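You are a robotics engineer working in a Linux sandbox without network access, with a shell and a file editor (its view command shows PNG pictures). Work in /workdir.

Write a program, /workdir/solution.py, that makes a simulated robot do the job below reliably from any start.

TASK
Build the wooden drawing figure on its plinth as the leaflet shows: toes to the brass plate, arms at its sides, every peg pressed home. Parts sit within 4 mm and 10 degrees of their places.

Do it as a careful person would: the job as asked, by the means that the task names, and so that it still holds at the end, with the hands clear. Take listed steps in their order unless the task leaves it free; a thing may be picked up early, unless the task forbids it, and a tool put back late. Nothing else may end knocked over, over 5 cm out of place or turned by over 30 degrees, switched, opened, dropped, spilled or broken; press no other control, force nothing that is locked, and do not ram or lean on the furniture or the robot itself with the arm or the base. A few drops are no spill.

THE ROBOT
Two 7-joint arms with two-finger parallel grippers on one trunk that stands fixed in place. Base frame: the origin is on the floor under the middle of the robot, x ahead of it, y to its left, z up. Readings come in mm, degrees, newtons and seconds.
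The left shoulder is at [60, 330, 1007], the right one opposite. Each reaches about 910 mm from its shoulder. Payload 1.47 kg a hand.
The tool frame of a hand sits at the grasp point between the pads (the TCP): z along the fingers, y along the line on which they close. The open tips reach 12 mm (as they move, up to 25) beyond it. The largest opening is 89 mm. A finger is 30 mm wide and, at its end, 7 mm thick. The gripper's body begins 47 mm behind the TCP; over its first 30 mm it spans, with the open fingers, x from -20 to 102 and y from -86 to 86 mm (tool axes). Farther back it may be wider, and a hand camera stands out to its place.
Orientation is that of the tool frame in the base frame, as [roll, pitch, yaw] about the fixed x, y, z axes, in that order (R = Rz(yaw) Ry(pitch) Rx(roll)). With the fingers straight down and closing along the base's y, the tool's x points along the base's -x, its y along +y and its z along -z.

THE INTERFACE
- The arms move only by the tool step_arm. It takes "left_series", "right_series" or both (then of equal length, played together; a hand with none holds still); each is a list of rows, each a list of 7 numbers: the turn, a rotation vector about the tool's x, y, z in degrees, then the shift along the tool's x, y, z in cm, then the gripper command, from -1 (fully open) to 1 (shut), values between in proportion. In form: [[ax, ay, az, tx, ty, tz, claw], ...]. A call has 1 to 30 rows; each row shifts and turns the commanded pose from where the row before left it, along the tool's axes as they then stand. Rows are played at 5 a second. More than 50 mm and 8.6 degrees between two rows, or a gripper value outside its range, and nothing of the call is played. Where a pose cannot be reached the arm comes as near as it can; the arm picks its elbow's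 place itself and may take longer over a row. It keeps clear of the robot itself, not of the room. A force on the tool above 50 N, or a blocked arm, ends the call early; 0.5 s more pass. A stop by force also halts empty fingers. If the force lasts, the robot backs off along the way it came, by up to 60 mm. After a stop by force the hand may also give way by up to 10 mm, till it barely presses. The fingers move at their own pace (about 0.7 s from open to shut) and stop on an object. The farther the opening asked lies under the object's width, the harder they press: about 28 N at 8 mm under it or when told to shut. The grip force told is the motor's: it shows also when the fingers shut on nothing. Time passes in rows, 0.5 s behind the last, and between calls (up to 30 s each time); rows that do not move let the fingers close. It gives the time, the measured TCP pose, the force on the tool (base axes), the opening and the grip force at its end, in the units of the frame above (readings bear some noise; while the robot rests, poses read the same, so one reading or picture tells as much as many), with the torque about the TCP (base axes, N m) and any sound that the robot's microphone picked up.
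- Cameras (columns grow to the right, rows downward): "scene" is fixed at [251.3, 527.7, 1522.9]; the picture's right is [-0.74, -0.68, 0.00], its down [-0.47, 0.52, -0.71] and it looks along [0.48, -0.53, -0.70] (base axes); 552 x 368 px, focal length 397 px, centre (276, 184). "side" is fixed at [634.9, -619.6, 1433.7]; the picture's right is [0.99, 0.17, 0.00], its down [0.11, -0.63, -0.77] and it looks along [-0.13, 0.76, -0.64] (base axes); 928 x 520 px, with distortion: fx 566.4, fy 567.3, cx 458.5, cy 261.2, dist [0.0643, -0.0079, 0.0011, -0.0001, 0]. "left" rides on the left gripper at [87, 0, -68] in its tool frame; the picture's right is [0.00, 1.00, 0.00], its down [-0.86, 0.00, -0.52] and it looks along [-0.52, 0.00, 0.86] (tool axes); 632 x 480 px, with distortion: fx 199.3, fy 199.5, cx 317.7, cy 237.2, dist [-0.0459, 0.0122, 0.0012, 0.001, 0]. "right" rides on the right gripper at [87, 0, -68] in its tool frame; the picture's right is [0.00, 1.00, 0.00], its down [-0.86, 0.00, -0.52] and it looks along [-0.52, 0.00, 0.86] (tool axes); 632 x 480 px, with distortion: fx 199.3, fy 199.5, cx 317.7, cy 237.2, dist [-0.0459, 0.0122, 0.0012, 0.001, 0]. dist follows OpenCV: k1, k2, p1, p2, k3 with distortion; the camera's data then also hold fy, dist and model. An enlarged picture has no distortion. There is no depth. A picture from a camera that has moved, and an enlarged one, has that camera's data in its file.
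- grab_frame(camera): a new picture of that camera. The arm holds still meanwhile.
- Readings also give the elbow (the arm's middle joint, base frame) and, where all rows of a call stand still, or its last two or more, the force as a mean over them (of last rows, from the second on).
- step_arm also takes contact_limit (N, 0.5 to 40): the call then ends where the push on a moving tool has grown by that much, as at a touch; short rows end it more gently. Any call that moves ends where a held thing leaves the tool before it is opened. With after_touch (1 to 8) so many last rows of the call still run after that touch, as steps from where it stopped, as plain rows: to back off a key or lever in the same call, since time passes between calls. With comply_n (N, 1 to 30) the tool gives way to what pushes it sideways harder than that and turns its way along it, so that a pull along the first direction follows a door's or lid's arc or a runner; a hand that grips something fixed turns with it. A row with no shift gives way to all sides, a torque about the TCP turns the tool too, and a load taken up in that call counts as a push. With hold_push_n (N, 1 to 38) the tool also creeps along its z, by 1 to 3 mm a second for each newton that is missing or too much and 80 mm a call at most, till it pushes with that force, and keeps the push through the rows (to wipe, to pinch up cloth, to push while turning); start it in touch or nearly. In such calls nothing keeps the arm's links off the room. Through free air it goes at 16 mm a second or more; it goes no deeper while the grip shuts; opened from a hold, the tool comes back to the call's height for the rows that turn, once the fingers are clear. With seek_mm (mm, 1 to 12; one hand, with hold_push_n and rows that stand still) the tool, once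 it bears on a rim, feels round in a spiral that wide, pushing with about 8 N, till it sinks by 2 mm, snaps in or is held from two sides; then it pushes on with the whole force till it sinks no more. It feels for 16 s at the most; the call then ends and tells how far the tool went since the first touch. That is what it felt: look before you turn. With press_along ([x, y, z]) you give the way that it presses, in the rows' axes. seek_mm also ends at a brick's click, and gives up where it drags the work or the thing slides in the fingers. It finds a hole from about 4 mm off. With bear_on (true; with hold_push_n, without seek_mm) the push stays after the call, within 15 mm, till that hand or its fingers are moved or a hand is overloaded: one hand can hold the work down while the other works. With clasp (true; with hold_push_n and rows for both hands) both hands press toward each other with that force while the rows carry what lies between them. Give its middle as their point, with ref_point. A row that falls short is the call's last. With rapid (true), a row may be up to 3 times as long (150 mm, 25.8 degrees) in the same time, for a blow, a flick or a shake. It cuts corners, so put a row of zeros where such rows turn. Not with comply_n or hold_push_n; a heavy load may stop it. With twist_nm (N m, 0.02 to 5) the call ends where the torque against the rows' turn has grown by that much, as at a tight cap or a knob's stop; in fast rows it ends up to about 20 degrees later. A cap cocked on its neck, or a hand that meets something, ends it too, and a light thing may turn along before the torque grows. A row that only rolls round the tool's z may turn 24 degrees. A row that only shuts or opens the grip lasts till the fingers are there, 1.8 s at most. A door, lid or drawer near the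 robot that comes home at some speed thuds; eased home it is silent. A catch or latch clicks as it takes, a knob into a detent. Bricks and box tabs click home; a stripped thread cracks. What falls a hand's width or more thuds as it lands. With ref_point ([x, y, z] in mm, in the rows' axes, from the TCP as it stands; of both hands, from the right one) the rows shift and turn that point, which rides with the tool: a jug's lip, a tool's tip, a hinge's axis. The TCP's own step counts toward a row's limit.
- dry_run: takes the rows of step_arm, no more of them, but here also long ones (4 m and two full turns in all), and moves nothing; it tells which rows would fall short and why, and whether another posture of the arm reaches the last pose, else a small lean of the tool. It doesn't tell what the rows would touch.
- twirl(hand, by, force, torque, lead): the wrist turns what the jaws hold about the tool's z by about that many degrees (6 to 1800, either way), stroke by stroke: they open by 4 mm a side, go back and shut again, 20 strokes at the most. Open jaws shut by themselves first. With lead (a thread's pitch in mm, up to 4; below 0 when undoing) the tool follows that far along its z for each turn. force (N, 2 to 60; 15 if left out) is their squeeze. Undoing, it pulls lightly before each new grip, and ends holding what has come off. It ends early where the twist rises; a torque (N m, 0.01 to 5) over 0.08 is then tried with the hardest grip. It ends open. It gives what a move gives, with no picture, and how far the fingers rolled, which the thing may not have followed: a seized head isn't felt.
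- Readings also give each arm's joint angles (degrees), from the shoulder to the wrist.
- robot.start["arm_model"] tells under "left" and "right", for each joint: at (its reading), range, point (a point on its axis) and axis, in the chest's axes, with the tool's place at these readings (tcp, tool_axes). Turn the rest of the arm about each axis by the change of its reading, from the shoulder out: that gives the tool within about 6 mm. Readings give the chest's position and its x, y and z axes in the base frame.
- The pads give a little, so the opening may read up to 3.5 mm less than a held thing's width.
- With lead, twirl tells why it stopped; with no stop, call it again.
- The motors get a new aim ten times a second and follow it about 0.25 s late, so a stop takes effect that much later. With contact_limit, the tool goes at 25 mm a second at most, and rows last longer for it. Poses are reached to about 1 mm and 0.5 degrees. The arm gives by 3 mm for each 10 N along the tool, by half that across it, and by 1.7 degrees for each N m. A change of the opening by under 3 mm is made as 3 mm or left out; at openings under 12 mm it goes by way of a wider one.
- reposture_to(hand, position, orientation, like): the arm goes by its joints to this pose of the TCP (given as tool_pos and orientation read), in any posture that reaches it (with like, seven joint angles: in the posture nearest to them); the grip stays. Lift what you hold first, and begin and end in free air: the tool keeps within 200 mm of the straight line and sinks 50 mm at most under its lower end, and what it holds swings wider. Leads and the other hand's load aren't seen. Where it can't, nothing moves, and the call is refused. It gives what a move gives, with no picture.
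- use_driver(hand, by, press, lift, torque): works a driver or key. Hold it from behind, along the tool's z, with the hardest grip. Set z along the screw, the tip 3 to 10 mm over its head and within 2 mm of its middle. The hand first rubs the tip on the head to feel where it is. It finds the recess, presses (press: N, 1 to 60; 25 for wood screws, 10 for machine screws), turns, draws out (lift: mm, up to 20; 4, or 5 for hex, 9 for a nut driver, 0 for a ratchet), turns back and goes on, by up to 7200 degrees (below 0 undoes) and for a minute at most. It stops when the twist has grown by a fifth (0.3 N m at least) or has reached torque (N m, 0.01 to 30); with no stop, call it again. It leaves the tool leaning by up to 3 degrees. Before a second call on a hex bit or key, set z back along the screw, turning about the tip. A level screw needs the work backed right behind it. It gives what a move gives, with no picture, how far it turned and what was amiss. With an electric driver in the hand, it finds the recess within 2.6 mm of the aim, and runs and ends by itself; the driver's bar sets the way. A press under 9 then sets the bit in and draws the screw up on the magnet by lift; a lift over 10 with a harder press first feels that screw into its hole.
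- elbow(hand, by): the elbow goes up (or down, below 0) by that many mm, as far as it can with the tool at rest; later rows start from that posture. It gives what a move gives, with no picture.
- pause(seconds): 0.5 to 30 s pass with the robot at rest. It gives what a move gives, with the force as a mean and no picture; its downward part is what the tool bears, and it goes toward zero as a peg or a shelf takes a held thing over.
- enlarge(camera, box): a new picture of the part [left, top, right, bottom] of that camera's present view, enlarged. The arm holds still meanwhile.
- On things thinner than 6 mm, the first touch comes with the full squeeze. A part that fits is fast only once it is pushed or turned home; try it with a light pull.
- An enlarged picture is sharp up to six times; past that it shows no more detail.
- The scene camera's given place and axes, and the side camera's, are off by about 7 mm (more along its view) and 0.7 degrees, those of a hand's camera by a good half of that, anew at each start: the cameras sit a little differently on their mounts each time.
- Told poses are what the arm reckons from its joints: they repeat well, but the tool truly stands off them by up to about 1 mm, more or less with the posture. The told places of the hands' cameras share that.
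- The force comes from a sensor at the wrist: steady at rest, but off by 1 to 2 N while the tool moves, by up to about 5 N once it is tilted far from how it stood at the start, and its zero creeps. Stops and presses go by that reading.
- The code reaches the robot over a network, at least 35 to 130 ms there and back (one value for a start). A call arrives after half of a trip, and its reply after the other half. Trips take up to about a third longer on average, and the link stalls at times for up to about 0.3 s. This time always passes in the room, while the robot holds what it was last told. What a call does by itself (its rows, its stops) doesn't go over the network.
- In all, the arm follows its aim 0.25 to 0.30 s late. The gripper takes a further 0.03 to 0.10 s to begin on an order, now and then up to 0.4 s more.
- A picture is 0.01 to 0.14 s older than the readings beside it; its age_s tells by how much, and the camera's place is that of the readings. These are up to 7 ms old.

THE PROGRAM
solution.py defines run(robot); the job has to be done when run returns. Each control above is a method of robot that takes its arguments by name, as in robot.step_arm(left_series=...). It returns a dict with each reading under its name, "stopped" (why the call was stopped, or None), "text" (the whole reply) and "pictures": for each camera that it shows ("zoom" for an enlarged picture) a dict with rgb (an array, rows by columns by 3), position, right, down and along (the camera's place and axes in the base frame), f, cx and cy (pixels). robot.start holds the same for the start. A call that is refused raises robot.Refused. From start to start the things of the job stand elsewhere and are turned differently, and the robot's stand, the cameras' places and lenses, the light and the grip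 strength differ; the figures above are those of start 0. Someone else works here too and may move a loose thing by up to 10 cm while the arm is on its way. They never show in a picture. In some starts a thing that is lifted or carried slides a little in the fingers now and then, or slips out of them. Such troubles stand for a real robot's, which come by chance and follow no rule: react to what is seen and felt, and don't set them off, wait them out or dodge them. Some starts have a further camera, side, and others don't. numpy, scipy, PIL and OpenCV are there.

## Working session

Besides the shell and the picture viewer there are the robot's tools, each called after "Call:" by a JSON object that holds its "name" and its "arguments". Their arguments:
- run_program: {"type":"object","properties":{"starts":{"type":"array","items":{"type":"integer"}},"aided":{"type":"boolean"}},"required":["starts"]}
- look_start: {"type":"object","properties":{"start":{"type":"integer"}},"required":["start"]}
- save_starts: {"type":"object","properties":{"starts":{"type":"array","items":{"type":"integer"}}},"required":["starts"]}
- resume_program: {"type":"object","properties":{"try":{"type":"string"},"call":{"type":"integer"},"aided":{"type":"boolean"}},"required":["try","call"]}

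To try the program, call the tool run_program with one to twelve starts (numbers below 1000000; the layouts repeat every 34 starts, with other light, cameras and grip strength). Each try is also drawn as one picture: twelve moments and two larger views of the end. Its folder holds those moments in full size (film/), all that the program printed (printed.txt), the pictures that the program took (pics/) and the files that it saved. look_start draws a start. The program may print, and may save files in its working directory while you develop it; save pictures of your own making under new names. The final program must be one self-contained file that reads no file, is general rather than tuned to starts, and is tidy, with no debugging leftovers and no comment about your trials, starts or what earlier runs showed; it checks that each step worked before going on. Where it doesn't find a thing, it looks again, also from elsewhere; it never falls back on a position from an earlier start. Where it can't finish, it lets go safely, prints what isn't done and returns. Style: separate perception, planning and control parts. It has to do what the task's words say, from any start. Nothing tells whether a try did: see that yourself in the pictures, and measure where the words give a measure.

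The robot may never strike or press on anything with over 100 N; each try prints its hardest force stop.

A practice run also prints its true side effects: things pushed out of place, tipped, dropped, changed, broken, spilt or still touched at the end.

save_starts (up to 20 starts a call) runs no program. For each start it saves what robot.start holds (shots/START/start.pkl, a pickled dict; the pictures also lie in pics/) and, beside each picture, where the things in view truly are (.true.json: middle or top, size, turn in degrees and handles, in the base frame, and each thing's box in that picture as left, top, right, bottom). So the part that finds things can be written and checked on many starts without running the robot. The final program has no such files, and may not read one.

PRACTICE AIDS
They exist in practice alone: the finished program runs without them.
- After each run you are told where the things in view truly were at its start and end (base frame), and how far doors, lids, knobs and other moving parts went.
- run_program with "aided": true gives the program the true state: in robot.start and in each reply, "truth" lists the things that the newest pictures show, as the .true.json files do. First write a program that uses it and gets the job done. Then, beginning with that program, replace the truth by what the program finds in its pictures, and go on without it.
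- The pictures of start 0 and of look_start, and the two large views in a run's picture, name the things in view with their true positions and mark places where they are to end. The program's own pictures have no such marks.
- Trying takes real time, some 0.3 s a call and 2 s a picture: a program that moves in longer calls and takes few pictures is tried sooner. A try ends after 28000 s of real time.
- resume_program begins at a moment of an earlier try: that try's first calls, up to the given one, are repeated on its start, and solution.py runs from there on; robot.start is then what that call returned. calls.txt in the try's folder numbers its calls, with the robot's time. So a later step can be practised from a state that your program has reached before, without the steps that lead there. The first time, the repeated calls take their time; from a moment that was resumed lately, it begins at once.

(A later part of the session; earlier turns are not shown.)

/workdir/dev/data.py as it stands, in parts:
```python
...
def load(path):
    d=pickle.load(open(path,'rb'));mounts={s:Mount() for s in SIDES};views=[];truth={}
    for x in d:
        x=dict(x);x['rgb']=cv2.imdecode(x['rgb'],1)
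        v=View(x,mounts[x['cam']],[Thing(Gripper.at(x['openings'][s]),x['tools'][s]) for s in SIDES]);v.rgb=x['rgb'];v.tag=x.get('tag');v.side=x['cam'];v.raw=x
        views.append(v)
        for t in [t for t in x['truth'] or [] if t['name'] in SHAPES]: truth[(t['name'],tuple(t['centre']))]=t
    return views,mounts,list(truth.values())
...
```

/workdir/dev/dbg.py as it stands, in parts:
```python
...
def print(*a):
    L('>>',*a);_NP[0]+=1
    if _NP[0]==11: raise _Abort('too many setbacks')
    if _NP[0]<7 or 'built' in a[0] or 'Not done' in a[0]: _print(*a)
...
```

Call:
{"name": "run_program", "arguments": {"starts": [2045,2046,2047,2048,2049,2050,2051,2052,2053,2054,2055,2056]}}

```text
start 2045: the program ran to its end; ended at 1563 s after 1237 calls; force stops 0; side effects: none; picture: runs/048_start2045/film.png
truly, at the start (base frame, mm): figure plinth middle [647.0, 89.0, 749.0], turned -95.0 degrees; wooden pelvis middle [615.0, -60.0, 770.0], turned -90.0 degrees; wooden arm middle [681.0, -70.0, 840.0], turned 90.0 degrees; wooden arm middle [681.0, -130.0, 840.0], turned -90.0 degrees; wooden foot middle [554.0, 167.0, 749.0], turned -115.0 degrees; wooden shin middle [514.0, 341.0, 749.0], turned 157.0 degrees; wooden thigh middle [670.0, 320.0, 786.0], turned -90.0 degrees; wooden foot middle [599.0, 376.0, 750.0], turned 109.0 degrees; wooden shin middle [670.0, 240.0, 785.0], turned -90.0 degrees; wooden thigh middle [615.0, 240.0, 786.0], turned -90.0 degrees; waist ball middle [523.0, 9.0, 755.0], turned 62.0 degrees; wooden chest piece middle [646.0, -159.0, 771.0], turned -86.0 degrees; wooden neck middle [522.0, -76.0, 747.0], turned -90.0 degrees; wooden head middle [557.0, -155.0, 771.0], turned -90.0 degrees; trunk board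 middle [615.0, -100.0, 821.0], turned -90.0 degrees
truly, at the end (base frame, mm): figure plinth middle [647.0, 89.0, 749.0], turned -95.0 degrees; wooden pelvis middle [646.0, 90.0, 923.0], turned -95.0 degrees; wooden arm middle [649.0, 119.0, 956.0], turned 85.0 degrees; wooden arm middle [643.0, 60.0, 956.0], turned -95.0 degrees; wooden foot middle [637.0, 106.0, 765.0], turned -96.0 degrees; wooden shin middle [645.0, 73.0, 808.0], turned -153.0 degrees; wooden thigh middle [645.0, 73.0, 873.0], turned -158.0 degrees; wooden foot middle [634.0, 74.0, 765.0], turned -95.0 degrees; wooden shin middle [648.0, 105.0, 808.0], turned -95.0 degrees; wooden thigh middle [648.0, 105.0, 873.0], turned -96.0 degrees; waist ball middle [646.0, 90.0, 950.0], turned 137.0 degrees; wooden chest piece middle [646.0, 90.0, 991.0], turned 84.0 degrees; wooden neck middle [646.0, 90.0, 1022.0], turned -145.0 degrees; wooden head middle [646.0, 90.0, 1048.0], turned -81.0 degrees
The figure is built.

start 2046: the program ran to its end; ended at 1593 s after 1286 calls; force stops 0; side effects: none; picture: runs/048_start2046/film.png
truly, at the start (base frame, mm): figure plinth middle [692.0, 76.0, 749.0], turned -92.0 degrees; wooden pelvis middle [641.0, -74.0, 770.0], turned -82.0 degrees; wooden arm middle [708.0, -76.0, 840.0], turned 98.0 degrees; wooden arm middle [716.0, -134.0, 840.0], turned -82.0 degrees; wooden foot middle [577.0, 193.0, 749.0], turned -18.0 degrees; wooden shin middle [565.0, 350.0, 749.0], turned 152.0 degrees; wooden thigh middle [720.0, 320.0, 786.0], turned -90.0 degrees; wooden foot middle [606.0, 240.0, 764.0], turned -90.0 degrees; wooden shin middle [731.0, 386.0, 749.0], turned 156.0 degrees; wooden thigh middle [615.0, 386.0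, 752.0], turned 95.0 degrees; waist ball middle [582.0, -67.0, 763.0], turned -82.0 degrees; wooden chest piece middle [696.0, -214.0, 756.0], turned 98.0 degrees; wooden neck middle [589.0, -122.0, 760.0], turned -82.0 degrees; wooden head middle [597.0, -176.0, 771.0], turned -82.0 degrees; trunk board middle [647.0, -114.0, 821.0], turned -82.0 degrees
truly, at the end (base frame, mm): figure plinth middle [692.0, 76.0, 749.0], turned -92.0 degrees; wooden pelvis middle [691.0, 76.0, 923.0], turned -92.0 degrees; wooden arm middle [692.0, 106.0, 956.0], turned 89.0 degrees; wooden arm middle [690.0, 46.0, 956.0], turned -93.0 degrees; wooden foot middle [680.0, 61.0, 765.0], turned -91.0 degrees; wooden shin middle [691.0, 60.0, 808.0], turned -139.0 degrees; wooden thigh middle [692.0, 92.0, 873.0], turned -108.0 degrees; wooden foot middle [681.0, 93.0, 765.0], turned -92.0 degrees; wooden shin middle [692.0, 92.0, 808.0], turned 43.0 degrees; wooden thigh middle [691.0, 60.0, 873.0], turned 56.0 degrees; waist ball middle [691.0, 76.0, 950.0], turned -33.0 degrees; wooden chest piece middle [691.0, 76.0, 991.0], turned -93.0 degrees; wooden neck middle [691.0, 76.0, 1022.0], turned -76.0 degrees; wooden head middle [691.0, 76.0, 1048.0], turned -77.0 degrees
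The figure is built.

start 2047: the program ran to its end; ended at 1617 s after 1254 calls; force stops 0; side effects: none; picture: runs/048_start2047/film.png
truly, at the start (base frame, mm): figure plinth middle [610.0, 45.0, 749.0], turned -86.0 degrees; wooden pelvis middle [539.0, -112.0, 770.0], turned -82.0 degrees; wooden arm middle [606.0, -113.0, 840.0], turned 98.0 degrees; wooden arm middle [614.0, -172.0, 840.0], turned -82.0 degrees; wooden foot middle [488.0, 309.0, 764.0], turned -18.0 degrees; wooden shin middle [565.0, 270.0, 785.0], turned -90.0 degrees; wooden thigh middle [620.0, 270.0, 786.0], turned -90.0 degrees; wooden foot middle [516.0, 124.0, 749.0], turned -139.0 degrees; wooden shin middle [620.0, 190.0, 785.0], turned -90.0 degrees; wooden thigh middle [573.0, 328.0, 752.0], turned -63.0 degrees; waist ball middle [480.0, -105.0, 763.0], turned -82.0 degrees; wooden chest piece middle [550.0, -196.0, 784.0], turned -82.0 degrees; wooden neck middle [487.0, -159.0, 760.0], turned -82.0 degrees; wooden head middle [494.0, -214.0, 771.0], turned -82.0 degrees; trunk board middle [544.0, -152.0, 821.0], turned -82.0 degrees; leg board middle [565.0, 230.0, 748.0], turned -90.0 degrees
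truly, at the end (base frame, mm): figure plinth middle [610.0, 45.0, 749.0], turned -86.0 degrees; wooden pelvis middle [610.0, 45.0, 923.0], turned -86.0 degrees; wooden arm middle [608.0, 75.0, 956.0], turned 94.0 degrees; wooden arm middle [612.0, 15.0, 956.0], turned -86.0 degrees; wooden foot middle [600.0, 28.0, 765.0], turned -86.0 degrees; wooden shin middle [611.0, 29.0, 808.0], turned -116.0 degrees; wooden thigh middle [611.0, 29.0, 873.0], turned -131.0 degrees; wooden foot middle [598.0, 60.0, 765.0], turned -86.0 degrees; wooden shin middle [609.0, 61.0, 808.0], turned -116.0 degrees; wooden thigh middle [609.0, 61.0, 873.0], turned -52.0 degrees; waist ball middle [610.0, 45.0, 950.0], turned -57.0 degrees; wooden chest piece middle [610.0, 45.0, 991.0], turned -86.0 degrees; wooden neck middle [610.0, 45.0, 1022.0], turned 94.0 degrees; wooden head middle [610.0, 45.0, 1048.0], turned -132.0 degrees; leg board middle [565.0, 230.0, 748.0], turned -90.0 degrees
foot: the left arm was held up: stopped (left hand): the held thing left the tool; the commanded pose is now the measured one
The figure is built.

start 2048: the program ran to its end; ended at 1537 s after 1219 calls; force stops 0; side effects: none; picture: runs/048_start2048/film.png
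truly, at the start (base frame, mm): figure plinth middle [710.0, -125.0, 749.0], turned -88.0 degrees; wooden pelvis middle [675.0, -269.0, 770.0], turned -85.0 degrees; wooden arm middle [741.0, -274.0, 840.0], turned 95.0 degrees; wooden arm middle [746.0, -333.0, 840.0], turned -85.0 degrees; wooden foot middle [674.0, 200.0, 749.0], turned -10.0 degrees; wooden shin middle [653.0, 127.0, 785.0], turned -89.0 degrees; wooden thigh middle [708.0, 128.0, 786.0], turned -89.0 degrees; wooden foot middle [596.0, 45.0, 764.0], turned -89.0 degrees; wooden shin middle [588.0, -31.0, 749.0], turned -107.0 degrees; wooden thigh middle [631.0, 193.0, 752.0], turned 58.0 degrees; waist ball middle [616.0, -259.0, 763.0], turned -85.0 degrees; wooden chest piece middle [682.0, -353.0, 784.0], turned -85.0 degrees; wooden neck middle [620.0, -313.0, 760.0], turned -85.0 degrees; wooden head middle [625.0, -368.0, 771.0], turned -85.0 degrees; leg board middle [654.0, 87.0, 748.0], turned -89.0 degrees
truly, at the end (base frame, mm): figure plinth middle [710.0, -125.0, 749.0], turned -88.0 degrees; wooden pelvis middle [709.0, -125.0, 923.0], turned 91.0 degrees; wooden arm middle [708.0, -95.0, 956.0], turned 95.0 degrees; wooden arm middle [710.0, -155.0, 956.0], turned -87.0 degrees; wooden foot middle [698.0, -109.0, 765.0], turned -89.0 degrees; wooden shin middle [710.0, -141.0, 808.0], turned -117.0 degrees; wooden thigh middle [710.0, -141.0, 873.0], turned -118.0 degrees; wooden foot middle [699.0, -141.0, 765.0], turned -87.0 degrees; wooden shin middle [709.0, -109.0, 808.0], turned 91.0 degrees; wooden thigh middle [709.0, -109.0, 873.0], turned 167.0 degrees; waist ball middle [709.0, -125.0, 950.0], turned -15.0 degrees; wooden chest piece middle [709.0, -125.0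, 991.0], turned -89.0 degrees; wooden neck middle [709.0, -125.0, 1022.0], turned -72.0 degrees; wooden head middle [709.0, -125.0, 1048.0], turned -42.0 degrees
arm: it met something over its place
The figure is built.

start 2049: the program ran to its end; ended at 1551 s after 1215 calls; force stops 0; side effects: none; picture: runs/048_start2049/film.png
truly, at the start (base frame, mm): figure plinth middle [674.0, -11.0, 749.0], turned 16.0 degrees; wooden pelvis middle [665.0, -160.0, 770.0], turned -90.0 degrees; wooden arm middle [731.0, -170.0, 840.0], turned 90.0 degrees; wooden arm middle [731.0, -230.0, 840.0], turned -90.0 degrees; wooden foot middle [605.0, 237.0, 764.0], turned -93.0 degrees; wooden shin middle [764.0, 274.0, 749.0], turned -149.0 degrees; wooden thigh middle [719.0, 230.0, 786.0], turned -93.0 degrees; wooden foot middle [600.0, 157.0, 764.0], turned -93.0 degrees; wooden shin middle [562.0, 284.0, 749.0], turned 158.0 degrees; wooden thigh middle [691.0, 296.0, 752.0], turned 52.0 degrees; waist ball middle [532.0, -139.0, 754.0], turned 30.0 degrees; wooden chest piece middle [669.0, -298.0, 765.0], turned 176.0 degrees; wooden neck middle [570.0, -291.0, 747.0], turned 82.0 degrees; wooden head middle [607.0, -255.0, 771.0], turned -90.0 degrees; leg board middle [662.0, 194.0, 748.0], turned -93.0 degrees
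truly, at the end (base frame, mm): figure plinth middle [674.0, -11.0, 749.0], turned 16.0 degrees; wooden pelvis middle [674.0, -11.0, 923.0], turned 16.0 degrees; wooden arm middle [703.0, -2.0, 956.0], turned 17.0 degrees; wooden arm middle [645.0, -19.0, 956.0], turned -163.0 degrees; wooden foot middle [661.0, -25.0, 765.0], turned 15.0 degrees; wooden shin middle [689.0, -6.0, 808.0], turned 135.0 degrees; wooden thigh middle [690.0, -6.0, 873.0], turned -129.0 degrees; wooden foot middle [692.0, -17.0, 765.0], turned 16.0 degrees; wooden shin middle [659.0, -15.0, 808.0], turned -179.0 degrees; wooden thigh middle [658.0, -15.0, 873.0], turned 151.0 degrees; waist ball middle [674.0, -11.0, 950.0], turned 30.0 degrees; wooden chest piece middle [674.0, -11.0, 991.0], turned -164.0 degrees; wooden neck middle [674.0, -11.0, 1022.0], turned -169.0 degrees; wooden head middle [674.0, -11.0, 1048.0], turned -74.0 degrees
waist ball: it can't be placed from this grip
The figure is built.

start 2050: the program ran to its end; ended at 1193 s after 945 calls; force stops 0; side effects: none; picture: runs/048_start2050/film.png
truly, at the start (base frame, mm): figure plinth middle [646.0, -21.0, 749.0], turned -122.0 degrees; wooden pelvis middle [615.0, -160.0, 770.0], turned -90.0 degrees; wooden arm middle [681.0, -170.0, 840.0], turned 90.0 degrees; wooden arm middle [681.0, -230.0, 840.0], turned -90.0 degrees; wooden foot middle [556.0, 220.0, 764.0], turned -90.0 degrees; wooden shin middle [515.0, 262.0, 749.0], turned 130.0 degrees; wooden thigh middle [670.0, 220.0, 786.0], turned -90.0 degrees; wooden foot middle [556.0, 140.0, 764.0], turned -90.0 degrees; wooden shin middle [531.0, 82.0, 749.0], turned -142.0 degrees; wooden thigh middle [615.0, 140.0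, 786.0], turned -90.0 degrees; waist ball middle [557.0, -145.0, 763.0], turned -90.0 degrees; wooden chest piece middle [650.0, -307.0, 756.0], turned -83.0 degrees; wooden neck middle [557.0, -200.0, 760.0], turned -90.0 degrees; wooden head middle [557.0, -255.0, 771.0], turned -90.0 degrees; leg board middle [615.0, 180.0, 748.0], turned -90.0 degrees; trunk board middle [615.0, -200.0, 821.0], turned -90.0 degrees
truly, at the end (base frame, mm): figure plinth middle [646.0, -21.0, 749.0], turned -122.0 degrees; wooden pelvis middle [646.0, -21.0, 923.0], turned 58.0 degrees; wooden arm middle [661.0, 5.0, 956.0], turned 58.0 degrees; wooden arm middle [631.0, -46.0, 956.0], turned -121.0 degrees; wooden foot middle [645.0, -1.0, 765.0], turned -122.0 degrees; wooden shin middle [654.0, -7.0, 808.0], turned -151.0 degrees; wooden thigh middle [637.0, -34.0, 873.0], turned -17.0 degrees; wooden foot middle [628.0, -29.0, 765.0], turned -121.0 degrees; wooden shin middle [637.0, -34.0, 808.0], turned -152.0 degrees; wooden thigh middle [654.0, -7.0, 873.0], turned -107.0 degrees; waist ball middle [646.0, -21.0, 950.0], turned -93.0 degrees; wooden chest piece middle [646.0, -21.0, 991.0], turned 60.0 degrees; wooden neck middle [646.0, -21.0, 1022.0], turned -61.0 degrees; wooden head middle [646.0, -21.0, 1048.0], turned -62.0 degrees
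The figure is built.

start 2051: the program ran to its end; ended at 2023 s after 1550 calls; force stops 0; side effects: none; picture: runs/048_start2051/film.png
truly, at the start (base frame, mm): figure plinth middle [713.0, 33.0, 749.0], turned -87.0 degrees; wooden pelvis middle [650.0, -109.0, 770.0], turned -93.0 degrees; wooden arm middle [715.0, -123.0, 840.0], turned 87.0 degrees; wooden arm middle [712.0, -182.0, 840.0], turned -93.0 degrees; wooden foot middle [657.0, 341.0, 749.0], turned 73.0 degrees; wooden shin middle [706.0, 356.0, 749.0], turned 87.0 degrees; wooden thigh middle [707.0, 287.0, 786.0], turned -85.0 degrees; wooden foot middle [532.0, 308.0, 749.0], turned 140.0 degrees; wooden shin middle [609.0, 130.0, 749.0], turned -84.0 degrees; wooden thigh middle [660.0, 202.0, 786.0], turned -85.0 degrees; waist ball middle [574.0, -46.0, 751.0], turned 129.0 degrees; wooden chest piece middle [637.0, -253.0, 764.0], turned -5.0 degrees; wooden neck middle [552.0, -100.0, 747.0], turned -115.0 degrees; wooden head middle [587.0, -201.0, 771.0], turned -93.0 degrees; trunk board middle [648.0, -149.0, 821.0], turned -93.0 degrees
truly, at the end (base frame, mm): figure plinth middle [712.0, 33.0, 749.0], turned -87.0 degrees; wooden pelvis middle [712.0, 33.0, 923.0], turned -87.0 degrees; wooden arm middle [711.0, 63.0, 956.0], turned 93.0 degrees; wooden arm middle [714.0, 3.0, 956.0], turned -87.0 degrees; wooden foot middle [701.0, 48.0, 765.0], turned -85.0 degrees; wooden shin middle [713.0, 17.0, 808.0], turned 152.0 degrees; wooden thigh middle [712.0, 49.0, 873.0], turned -124.0 degrees; wooden foot middle [703.0, 16.0, 765.0], turned -86.0 degrees; wooden shin middle [712.0, 49.0, 808.0], turned 157.0 degrees; wooden thigh middle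 [713.0, 17.0, 873.0], turned -102.0 degrees; waist ball middle [712.0, 33.0, 950.0], turned 1.0 degrees; wooden chest piece middle [712.0, 33.0, 991.0], turned 93.0 degrees; wooden neck middle [712.0, 33.0, 1022.0], turned -48.0 degrees; wooden head middle [712.0, 33.0, 1048.0], turned -75.0 degrees
thigh: it is not where it was seen
thigh: it is not where it was seen
arm: it does not show in the fingers
The figure is built.

start 2052: the program ran to its end; ended at 1735 s after 1385 calls; force stops 0; side effects: none; picture: runs/048_start2052/film.png
truly, at the start (base frame, mm): figure plinth middle [693.0, 40.0, 749.0], turned -159.0 degrees; wooden pelvis middle [715.0, -110.0, 770.0], turned -90.0 degrees; wooden arm middle [781.0, -120.0, 840.0], turned 90.0 degrees; wooden arm middle [781.0, -180.0, 840.0], turned -90.0 degrees; wooden foot middle [634.0, 346.0, 749.0], turned 52.0 degrees; wooden shin middle [698.0, 279.0, 785.0], turned -85.0 degrees; wooden thigh middle [753.0, 285.0, 786.0], turned -85.0 degrees; wooden foot middle [604.0, 206.0, 749.0], turned -42.0 degrees; wooden shin middle [634.0, 136.0, 749.0], turned -64.0 degrees; wooden thigh middle [594.0, 294.0, 752.0], turned 164.0 degrees; waist ball middle [657.0, -95.0, 763.0], turned -90.0 degrees; wooden chest piece middle [802.0, -264.0, 755.0], turned -105.0 degrees; wooden neck middle [615.0, -166.0, 747.0], turned -99.0 degrees; wooden head middle [657.0, -205.0, 771.0], turned -90.0 degrees; leg board middle [702.0, 240.0, 748.0], turned -85.0 degrees
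truly, at the end (base frame, mm): figure plinth middle [692.0, 40.0, 749.0], turned -159.0 degrees; wooden pelvis middle [692.0, 40.0, 923.0], turned -159.0 degrees; wooden arm middle [720.0, 50.0, 956.0], turned 20.0 degrees; wooden arm middle [664.0, 29.0, 956.0], turned -159.0 degrees; wooden foot middle [703.0, 55.0, 765.0], turned -159.0 degrees; wooden shin middle [707.0, 45.0, 808.0], turned -99.0 degrees; wooden thigh middle [707.0, 45.0, 873.0], turned -99.0 degrees; wooden foot middle [673.0, 44.0, 765.0], turned -158.0 degrees; wooden shin middle [677.0, 34.0, 808.0], turned 111.0 degrees; wooden thigh middle [677.0, 34.0, 873.0], turned 53.0 degrees; waist ball middle [692.0, 40.0, 950.0], turned -174.0 degrees; wooden chest piece middle [692.0, 40.0, 991.0], turned 21.0 degrees; wooden neck middle [692.0, 40.0, 1022.0], turned -112.0 degrees; wooden head middle [692.0, 40.0, 1048.0], turned -27.0 degrees
head: the right arm was held up: stopped (right hand): the held thing left the tool; the commanded pose is now the measured one
The figure is built.

start 2053: the program ran to its end; ended at 2660 s after 2116 calls; force stops 0; side effects: fig waist on the floor; picture: runs/048_start2053/film.png
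truly, at the start (base frame, mm): figure plinth middle [650.0, -65.0, 749.0], turned 152.0 degrees; wooden pelvis middle [665.0, -210.0, 770.0], turned -90.0 degrees; wooden arm middle [731.0, -220.0, 840.0], turned 90.0 degrees; wooden arm middle [731.0, -280.0, 840.0], turned -90.0 degrees; wooden foot middle [646.0, 245.0, 749.0], turned -42.0 degrees; wooden shin middle [579.0, 226.0, 749.0], turned -130.0 degrees; wooden thigh middle [720.0, 170.0, 786.0], turned -90.0 degrees; wooden foot middle [712.0, 235.0, 749.0], turned 59.0 degrees; wooden shin middle [720.0, 90.0, 785.0], turned -90.0 degrees; wooden thigh middle [665.0, 90.0, 786.0], turned -90.0 degrees; waist ball middle [607.0, -195.0, 763.0], turned -90.0 degrees; wooden chest piece middle [676.0, -305.0, 771.0], turned 60.0 degrees; wooden neck middle [618.0, -351.0, 747.0], turned 177.0 degrees; wooden head middle [607.0, -305.0, 771.0], turned -90.0 degrees
truly, at the end (base frame, mm): figure plinth middle [650.0, -65.0, 749.0], turned 152.0 degrees; wooden pelvis middle [650.0, -65.0, 923.0], turned -27.0 degrees; wooden arm middle [730.0, -220.0, 840.0], turned 90.0 degrees; wooden arm middle [731.0, -279.0, 840.0], turned -90.0 degrees; wooden foot middle [669.0, -63.0, 765.0], turned 153.0 degrees; wooden shin middle [636.0, -57.0, 808.0], turned 137.0 degrees; wooden thigh middle [636.0, -57.0, 873.0], turned -117.0 degrees; wooden foot middle [641.0, -48.0, 765.0], turned 153.0 degrees; wooden shin middle [664.0, -72.0, 808.0], turned -118.0 degrees; wooden thigh middle [664.0, -72.0, 873.0], turned -104.0 degrees; waist ball middle [138.0, -549.0, 14.0], turned 78.0 degrees; wooden chest piece middle [675.0, -305.0, 771.0], turned 60.0 degrees; wooden neck middle [618.0, -351.0, 747.0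], turned 177.0 degrees; wooden head middle [607.0, -305.0, 771.0], turned -90.0 degrees
waist ball: the right arm was held up: stopped (right hand): the held thing left the tool; the commanded pose is now the measured one
waist ball: it was not found
waist ball: it was not found
waist ball: it was not found
waist ball: it was not found
waist ball: it was not found
Not done. waist ball: not pressed into its place; chest: not pressed into its place; neck: not pressed into its place; left arm: not pressed into its place; right arm: not pressed into its place; head: not pressed into its place.

start 2054: the program ran to its end; ended at 1202 s after 944 calls; force stops 0; side effects: none; picture: runs/048_start2054/film.png
truly, at the start (base frame, mm): figure plinth middle [609.0, -38.0, 749.0], turned -165.0 degrees; wooden pelvis middle [625.0, -173.0, 770.0], turned -86.0 degrees; wooden arm middle [691.0, -178.0, 840.0], turned 94.0 degrees; wooden arm middle [696.0, -237.0, 840.0], turned -86.0 degrees; wooden foot middle [551.0, 227.0, 764.0], turned -94.0 degrees; wooden shin middle [610.0, 223.0, 785.0], turned -94.0 degrees; wooden thigh middle [665.0, 220.0, 786.0], turned -94.0 degrees; wooden foot middle [546.0, 147.0, 764.0], turned -94.0 degrees; wooden shin middle [660.0, 140.0, 785.0], turned -94.0 degrees; wooden thigh middle [605.0, 143.0, 786.0], turned -94.0 degrees; waist ball middle [566.0, -162.0, 763.0], turned -86.0 degrees; wooden chest piece middle [631.0, -257.0, 784.0], turned -86.0 degrees; wooden neck middle [570.0, -217.0, 760.0], turned -86.0 degrees; wooden head middle [574.0, -272.0, 771.0], turned -86.0 degrees; leg board middle [607.0, 183.0, 748.0], turned -94.0 degrees
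truly, at the end (base frame, mm): figure plinth middle [609.0, -38.0, 749.0], turned -165.0 degrees; wooden pelvis middle [608.0, -38.0, 923.0], turned 15.0 degrees; wooden arm middle [637.0, -31.0, 956.0], turned 14.0 degrees; wooden arm middle [579.0, -45.0, 956.0], turned -165.0 degrees; wooden foot middle [621.0, -23.0, 765.0], turned -165.0 degrees; wooden shin middle [624.0, -34.0, 808.0], turned -119.0 degrees; wooden thigh middle [593.0, -42.0, 873.0], turned -46.0 degrees; wooden foot middle [590.0, -31.0, 765.0], turned -165.0 degrees; wooden shin middle [593.0, -42.0, 808.0], turned -45.0 degrees; wooden thigh middle [624.0, -34.0, 873.0], turned -106.0 degrees; waist ball middle [608.0, -38.0, 950.0], turned 119.0 degrees; wooden chest piece middle [608.0, -38.0, 991.0], turned -166.0 degrees; wooden neck middle [608.0, -38.0, 1022.0], turned 122.0 degrees; wooden head middle [608.0, -37.0, 1048.0], turned -75.0 degrees
The figure is built.

start 2055: the program ran to its end; ended at 1417 s after 1117 calls; force stops 0; side effects: none; picture: runs/048_start2055/film.png
truly, at the start (base frame, mm): figure plinth middle [679.0, 13.0, 749.0], turned 1.0 degrees; wooden pelvis middle [654.0, -160.0, 770.0], turned -85.0 degrees; wooden arm middle [720.0, -165.0, 840.0], turned 95.0 degrees; wooden arm middle [725.0, -224.0, 840.0], turned -85.0 degrees; wooden foot middle [563.0, 238.0, 749.0], turned -50.0 degrees; wooden shin middle [665.0, 220.0, 785.0], turned -90.0 degrees; wooden thigh middle [720.0, 220.0, 786.0], turned -90.0 degrees; wooden foot middle [606.0, 140.0, 764.0], turned -90.0 degrees; wooden shin middle [720.0, 140.0, 785.0], turned -90.0 degrees; wooden thigh middle [558.0, 108.0, 752.0], turned 161.0 degrees; waist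 ball middle [595.0, -150.0, 763.0], turned -85.0 degrees; wooden chest piece middle [728.0, -305.0, 754.0], turned 89.0 degrees; wooden neck middle [599.0, -205.0, 760.0], turned -85.0 degrees; wooden head middle [604.0, -260.0, 771.0], turned -85.0 degrees; leg board middle [665.0, 180.0, 748.0], turned -90.0 degrees; trunk board middle [657.0, -200.0, 821.0], turned -85.0 degrees
truly, at the end (base frame, mm): figure plinth middle [679.0, 13.0, 749.0], turned 1.0 degrees; wooden pelvis middle [678.0, 13.0, 923.0], turned 1.0 degrees; wooden arm middle [708.0, 13.0, 956.0], turned 2.0 degrees; wooden arm middle [648.0, 12.0, 956.0], turned -179.0 degrees; wooden foot middle [663.0, 2.0, 765.0], turned 1.0 degrees; wooden shin middle [695.0, 13.0, 808.0], turned -104.0 degrees; wooden thigh middle [695.0, 13.0, 873.0], turned -105.0 degrees; wooden foot middle [695.0, 2.0, 765.0], turned 0.0 degrees; wooden shin middle [662.0, 13.0, 808.0], turned -72.0 degrees; wooden thigh middle [662.0, 13.0, 873.0], turned -134.0 degrees; waist ball middle [678.0, 13.0, 950.0], turned -149.0 degrees; wooden chest piece middle [678.0, 13.0, 991.0], turned -180.0 degrees; wooden neck middle [678.0, 13.0, 1022.0], turned -74.0 degrees; wooden head middle [678.0, 13.0, 1048.0], turned -59.0 degrees
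The figure is built.

start 2056: the program ran to its end; ended at 1440 s after 1090 calls; force stops 0; side effects: none; picture: runs/048_start2056/film.png
truly, at the start (base frame, mm): figure plinth middle [695.0, 46.0, 749.0], turned -2.0 degrees; wooden pelvis middle [674.0, -118.0, 770.0], turned -82.0 degrees; wooden arm middle [741.0, -119.0, 840.0], turned 98.0 degrees; wooden arm middle [750.0, -177.0, 840.0], turned -82.0 degrees; wooden foot middle [606.0, 270.0, 764.0], turned -90.0 degrees; wooden shin middle [665.0, 270.0, 785.0], turned -90.0 degrees; wooden thigh middle [720.0, 270.0, 786.0], turned -90.0 degrees; wooden foot middle [570.0, 204.0, 749.0], turned -75.0 degrees; wooden shin middle [720.0, 190.0, 785.0], turned -90.0 degrees; wooden thigh middle [556.0, 310.0, 752.0], turned 168.0 degrees; waist ball middle [615.0, -111.0, 763.0], turned -82.0 degrees; wooden chest piece middle [699.0, -234.0, 771.0], turned -132.0 degrees; wooden neck middle [623.0, -165.0, 760.0], turned -82.0 degrees; wooden head middle [630.0, -220.0, 771.0], turned -82.0 degrees; leg board middle [665.0, 230.0, 748.0], turned -90.0 degrees
truly, at the end (base frame, mm): figure plinth middle [695.0, 46.0, 749.0], turned -2.0 degrees; wooden pelvis middle [694.0, 45.0, 923.0], turned -2.0 degrees; wooden arm middle [724.0, 44.0, 956.0], turned -1.0 degrees; wooden arm middle [665.0, 46.0, 956.0], turned 179.0 degrees; wooden foot middle [710.0, 35.0, 765.0], turned -2.0 degrees; wooden shin middle [711.0, 45.0, 808.0], turned -109.0 degrees; wooden thigh middle [711.0, 45.0, 873.0], turned -109.0 degrees; wooden foot middle [678.0, 35.0, 765.0], turned -2.0 degrees; wooden shin middle [679.0, 46.0, 808.0], turned -77.0 degrees; wooden thigh middle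 [678.0, 46.0, 873.0], turned 149.0 degrees; waist ball middle [694.0, 45.0, 950.0], turned -152.0 degrees; wooden chest piece middle [694.0, 45.0, 991.0], turned 177.0 degrees; wooden neck middle [694.0, 45.0, 1022.0], turned -62.0 degrees; wooden head middle [695.0, 45.0, 1048.0], turned -47.0 degrees
The figure is built.
```

View /workdir/runs/048_start2053/film.png

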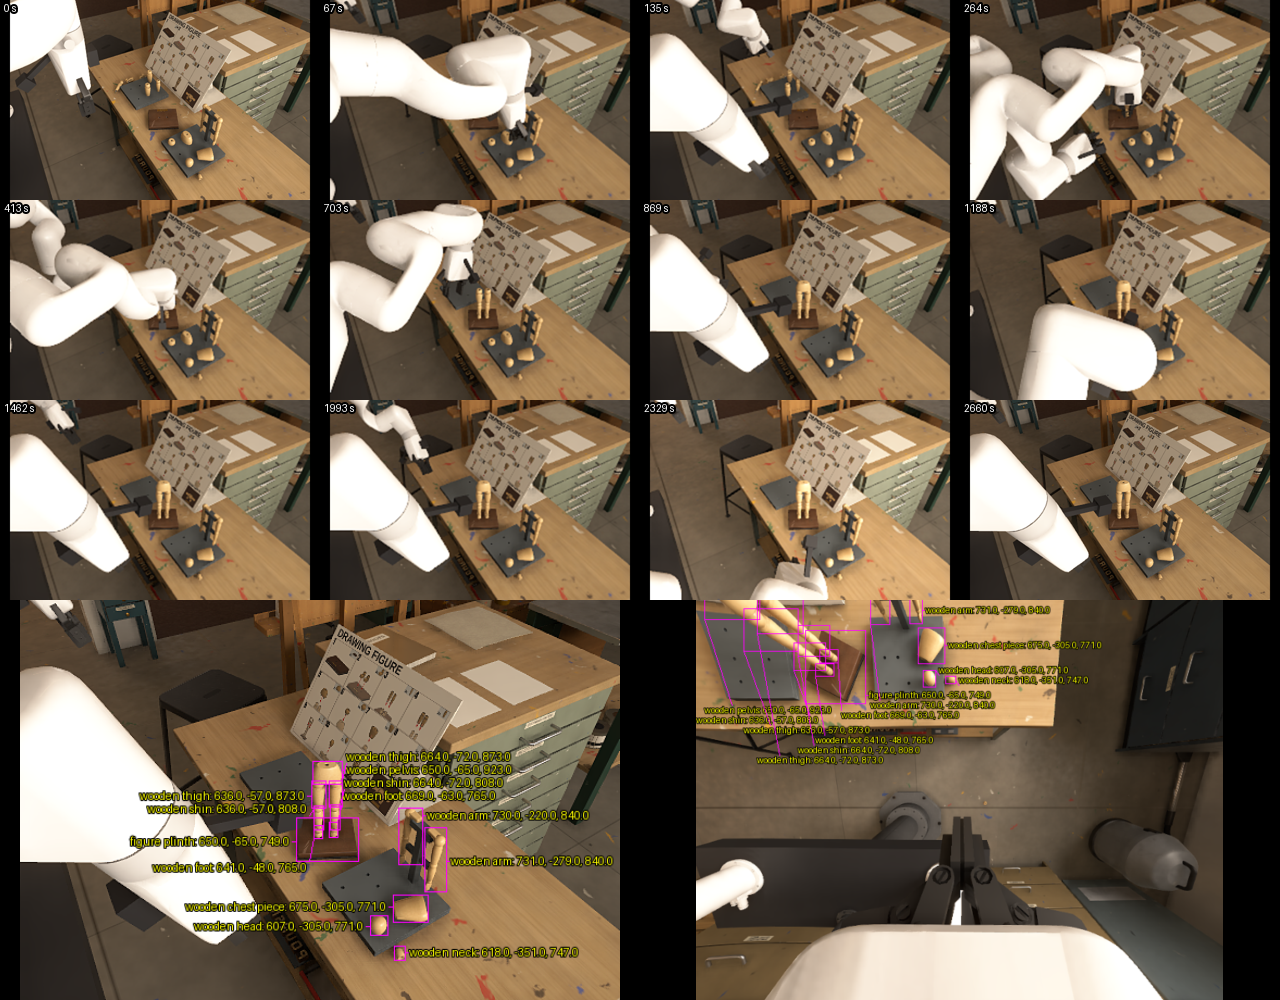

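```bash
cd /workdir; ls runs/048_start2053 runs/048_start2053/film; ls runs/048_start2053/pics | wc -l; head -3 runs/048_start2053/calls.txt; grep -n -i "left the tool\|stopped" runs/048_start2053/calls.txt | head; cat dev/res2.py; ls runs/048_start2053/pics | sed -n 1,6p
```

```text
runs/048_start2053:
calls.txt
film
film.png
pics
printed.txt
solution.py

runs/048_start2053/film:
00_0s.png
01_67s.png
02_135s.png
03_264s.png
04_413s.png
05_703s.png
06_869s.png
07_1188s.png
08_1462s.png
09_1993s.png
10_2329s.png
11_2660s.png
552
1 2.2 s reposture_to
2 3.7 s reposture_to
3 5.2 s reposture_to

import json as _json
_run0=run
def run(robot):
    robot.start['pictures']={s:_json.load(open('/workdir/runs/%s/pics/000_%s.json'%(RUN2,s))) for s in SIDES}
    ji=Job.__init__
    def init(J,r):
        ji(J,r);names=[s.name for s in STEPS];J.pressed|=set(names[:names.index(UPTO)+1])
    Job.__init__=init
    b=Job.build
    Job.build=lambda J,steps:J.pressed.issuperset(s.name for s in steps) or b(J,steps)
    _run0(robot)
000_left.json
000_left.png
000_right.json
000_right.png
000_scene.json
000_scene.png
```

```bash
cd /workdir/runs/048_start2053; awk '$2>725 && $2<830' calls.txt | awk '{printf "%s:%s:%s  ",$1,$2,substr($4,1,4)} END{print ""}'; python3 - <<'EOF'
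import json,glob,numpy as np
for f in sorted(glob.glob('pics/*.json')):
    d=json.load(open(f))
    n=int(f.split('/')[1].split('_')[0])
    if 55<n<95: print(f[5:],np.round(d['position']),np.round(d['along'],1),{k:d[k] for k in d if k in('time','age_s')})
EOF
```

```text
560:726.1:repo  561:727.2:repo  562:728.3:repo  563:730.2:repo  564:731.4:step  565:731.5:enla  566:733.0:repo  567:734.4:repo  568:735.7:repo  569:737.0:repo  570:738.4:repo  571:739.2:step  572:739.3:enla  573:741.0:repo  574:742.3:repo  575:743.7:repo  576:745.1:repo  577:746.4:repo  578:747.7:repo  579:749.2:repo  580:751.2:repo  581:753.1:repo  582:754.3:repo  583:755.3:repo  584:756.4:repo  585:757.2:step  586:757.3:enla  587:759.1:step  588:759.2:enla  589:759.3:enla  590:760.8:repo  591:762.8:repo  592:763.9:repo  593:765.1:repo  594:766.3:repo  595:767.5:repo  596:768.6:repo  597:769.8:repo  598:771.1:repo  599:772.3:repo  600:773.3:repo  601:775.1:repo  602:775.9:step  603:776.0:enla  604:778.9:step  605:779.9:step  606:781.7:step  607:782.7:step  608:783.7:step  609:784.8:step  610:785.8:step  611:786.8:step  612:787.8:step  613:788.8:step  614:790.9:step  615:791.0:enla  616:791.1:enla  617:792.5:step  618:794.0:step  619:794.1:enla  620:794.2:enla  621:796.8:step  622:798.2:repo  623:799.9:repo  624:801.5:repo  625:803.0:repo  626:803.9:step  627:804.0:enla  628:805.1:step  629:806.2:step  630:808.0:step  631:809.0:step  632:810.0:step  633:811.0:step  634:812.1:step  635:813.1:step  636:814.1:step  637:815.1:step  638:816.1:step  639:818.6:step  640:819.6:step  641:819.7:enla  642:819.8:enla  643:825.9:step  644:827.0:repo  645:828.2:repo  646:829.3:repo  
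062_zoom.json [ 669.  -60. 1085.] [-0.1 -0.3 -0.9] {'age_s': 0.035}
068_zoom.json [ 639. -320. 1085.] [-0.4  0.2 -0.9] {'age_s': 0.044}
077_zoom.json [ 428. -420. 1060.] [ 0.3  0.4 -0.9] {'age_s': 0.033}
079_zoom.json [ 428. -420. 1060.] [ 0.3  0.4 -0.9] {'age_s': 0.028}
089_zoom.json [ 652. -178.  884.] [-0.1 -0.9 -0.5] {'age_s': 0.035}
```

```bash
cd /workdir; for d in runs/04[1-7]_start* runs/03*_start*; do [ -f $d/log.txt ] && grep -v STATE $d/log.txt | awk -v d=$(basename $d) '/ shut /{ts=$1; w=$4} /PLAN/{p=$3; mode=$0} /HANDOVER \[/{h=$1} /LAY/{l=$1} /^ *[0-9]+ +! .*left the tool/{print d, p, "t+"($1-ts), "w",w, $3, (h>ts?"toHandover":""), (l>=ts?"lay":""), ($0~/thud/?"thud":"")}'; done | column -t | head -80
```

```text
bash: column: command not found
```

```bash
cd /workdir; for d in runs/0[234]*_start*; do [ -f $d/log.txt ] && grep -v STATE $d/log.txt | awk -v d=$(basename $d) '/ shut /{ts=$1; w=$4} /PLAN/{p=$3; mode=$0} /HANDOVER \[/{h=$1} /LAY/{l=$1} /^ *[0-9]+ +! .*left the tool/{print d, p, "t+"($1-ts), "w",w, $3, (h>ts?"toHandover":""), (l>=ts?"lay":""), ($0~/thud/?"thud":"")}'; done | head -70; ls -d runs/0[234]*_start* | wc -l; cd runs/048_start2053; awk '$2>818 && $2<880' calls.txt | awk '{printf "%s:%s:%s  ",$1,$2,substr($4,1,4)} END{print ""}'; ls pics | grep json | sed -n 66,100p | tr '\n' ' '
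```

```text
025_start14 shin t+13 w 18.70 reposture_to   thud
028_start14 pelvis t+3 w 54.80 step_arm   
029_start14 pelvis t+3 w 54.80 step_arm   
037_start21 arm t+10 w 19.10 reposture_to   thud
038_start5 pelvis t+4 w 35.20 step_arm   
039_start78 pelvis t+3 w 35.20 step_arm   
039_start78 pelvis t+6 w 35.20 reposture_to   thud
039_start80 foot t+3 w 30.40 step_arm   
039_start80 foot t+4 w 30.70 reposture_to  lay 
039_start80 foot t+10 w 38.40 reposture_to  lay 
040_start114 foot t+9 w 30.30 reposture_to toHandover  thud
040_start86 pelvis t+3 w 35.20 step_arm   
040_start91 shin t+11 w 18.70 reposture_to   
040_start91 chest t+17 w 53.90 reposture_to toHandover  thud
041_start100 shin t+4 w 18.70 step_arm   
041_start100 thigh t+4 w 24.70 reposture_to   
041_start100 chest t+5 w 54.50 step_arm   
041_start100 chest t+7 w 54.00 reposture_to toHandover  thud
047_start1015 arm t+9 w 19.20 reposture_to   thud
047_start1016 thigh t+8 w 74.40 reposture_to  lay 
047_start1020 thigh t+3 w 22.40 step_arm   
116
639:818.6:step  640:819.6:step  641:819.7:enla  642:819.8:enla  643:825.9:step  644:827.0:repo  645:828.2:repo  646:829.3:repo  647:830.4:repo  648:831.7:repo  649:832.8:repo  650:833.9:repo  651:835.0:repo  652:835.8:step  653:835.9:enla  654:837.0:step  655:839.8:step  656:840.8:step  657:842.5:step  658:843.5:step  659:843.8:enla  660:845.4:repo  661:846.5:step  662:849.0:step  663:850.3:repo  664:851.6:repo  665:853.0:repo  666:854.4:repo  667:856.1:step  668:857.9:repo  669:859.0:repo  670:860.4:repo  671:861.8:repo  672:863.1:repo  673:864.5:repo  674:865.9:repo  675:867.2:repo  676:868.6:repo  677:869.4:step  678:869.5:enla  679:871.2:repo  680:872.7:repo  681:874.3:repo  682:875.7:repo  683:877.2:repo  684:878.7:repo  685:879.5:step  686:879.6:enla  
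1357_zoom.json 1368_zoom.json 1377_zoom.json 1386_zoom.json 1394_zoom.json 1408_zoom.json 1416_zoom.json 141_zoom.json 1428_zoom.json 1434_zoom.json 1447_zoom.json 1453_zoom.json 1465_zoom.json 1472_zoom.json 1486_zoom.json 148_zoom.json 1494_zoom.json 1511_zoom.json 1521_zoom.json 1526_zoom.json 1532_zoom.json 1543_zoom.json 1554_zoom.json 1558_zoom.json 1571_zoom.json 1586_zoom.json 1592_zoom.json 1598_zoom.json 1604_zoom.json 1617_zoom.json 1622_zoom.json 162_zoom.json 1635_zoom.json 1642_zoom.json 1648_zoom.json 
```

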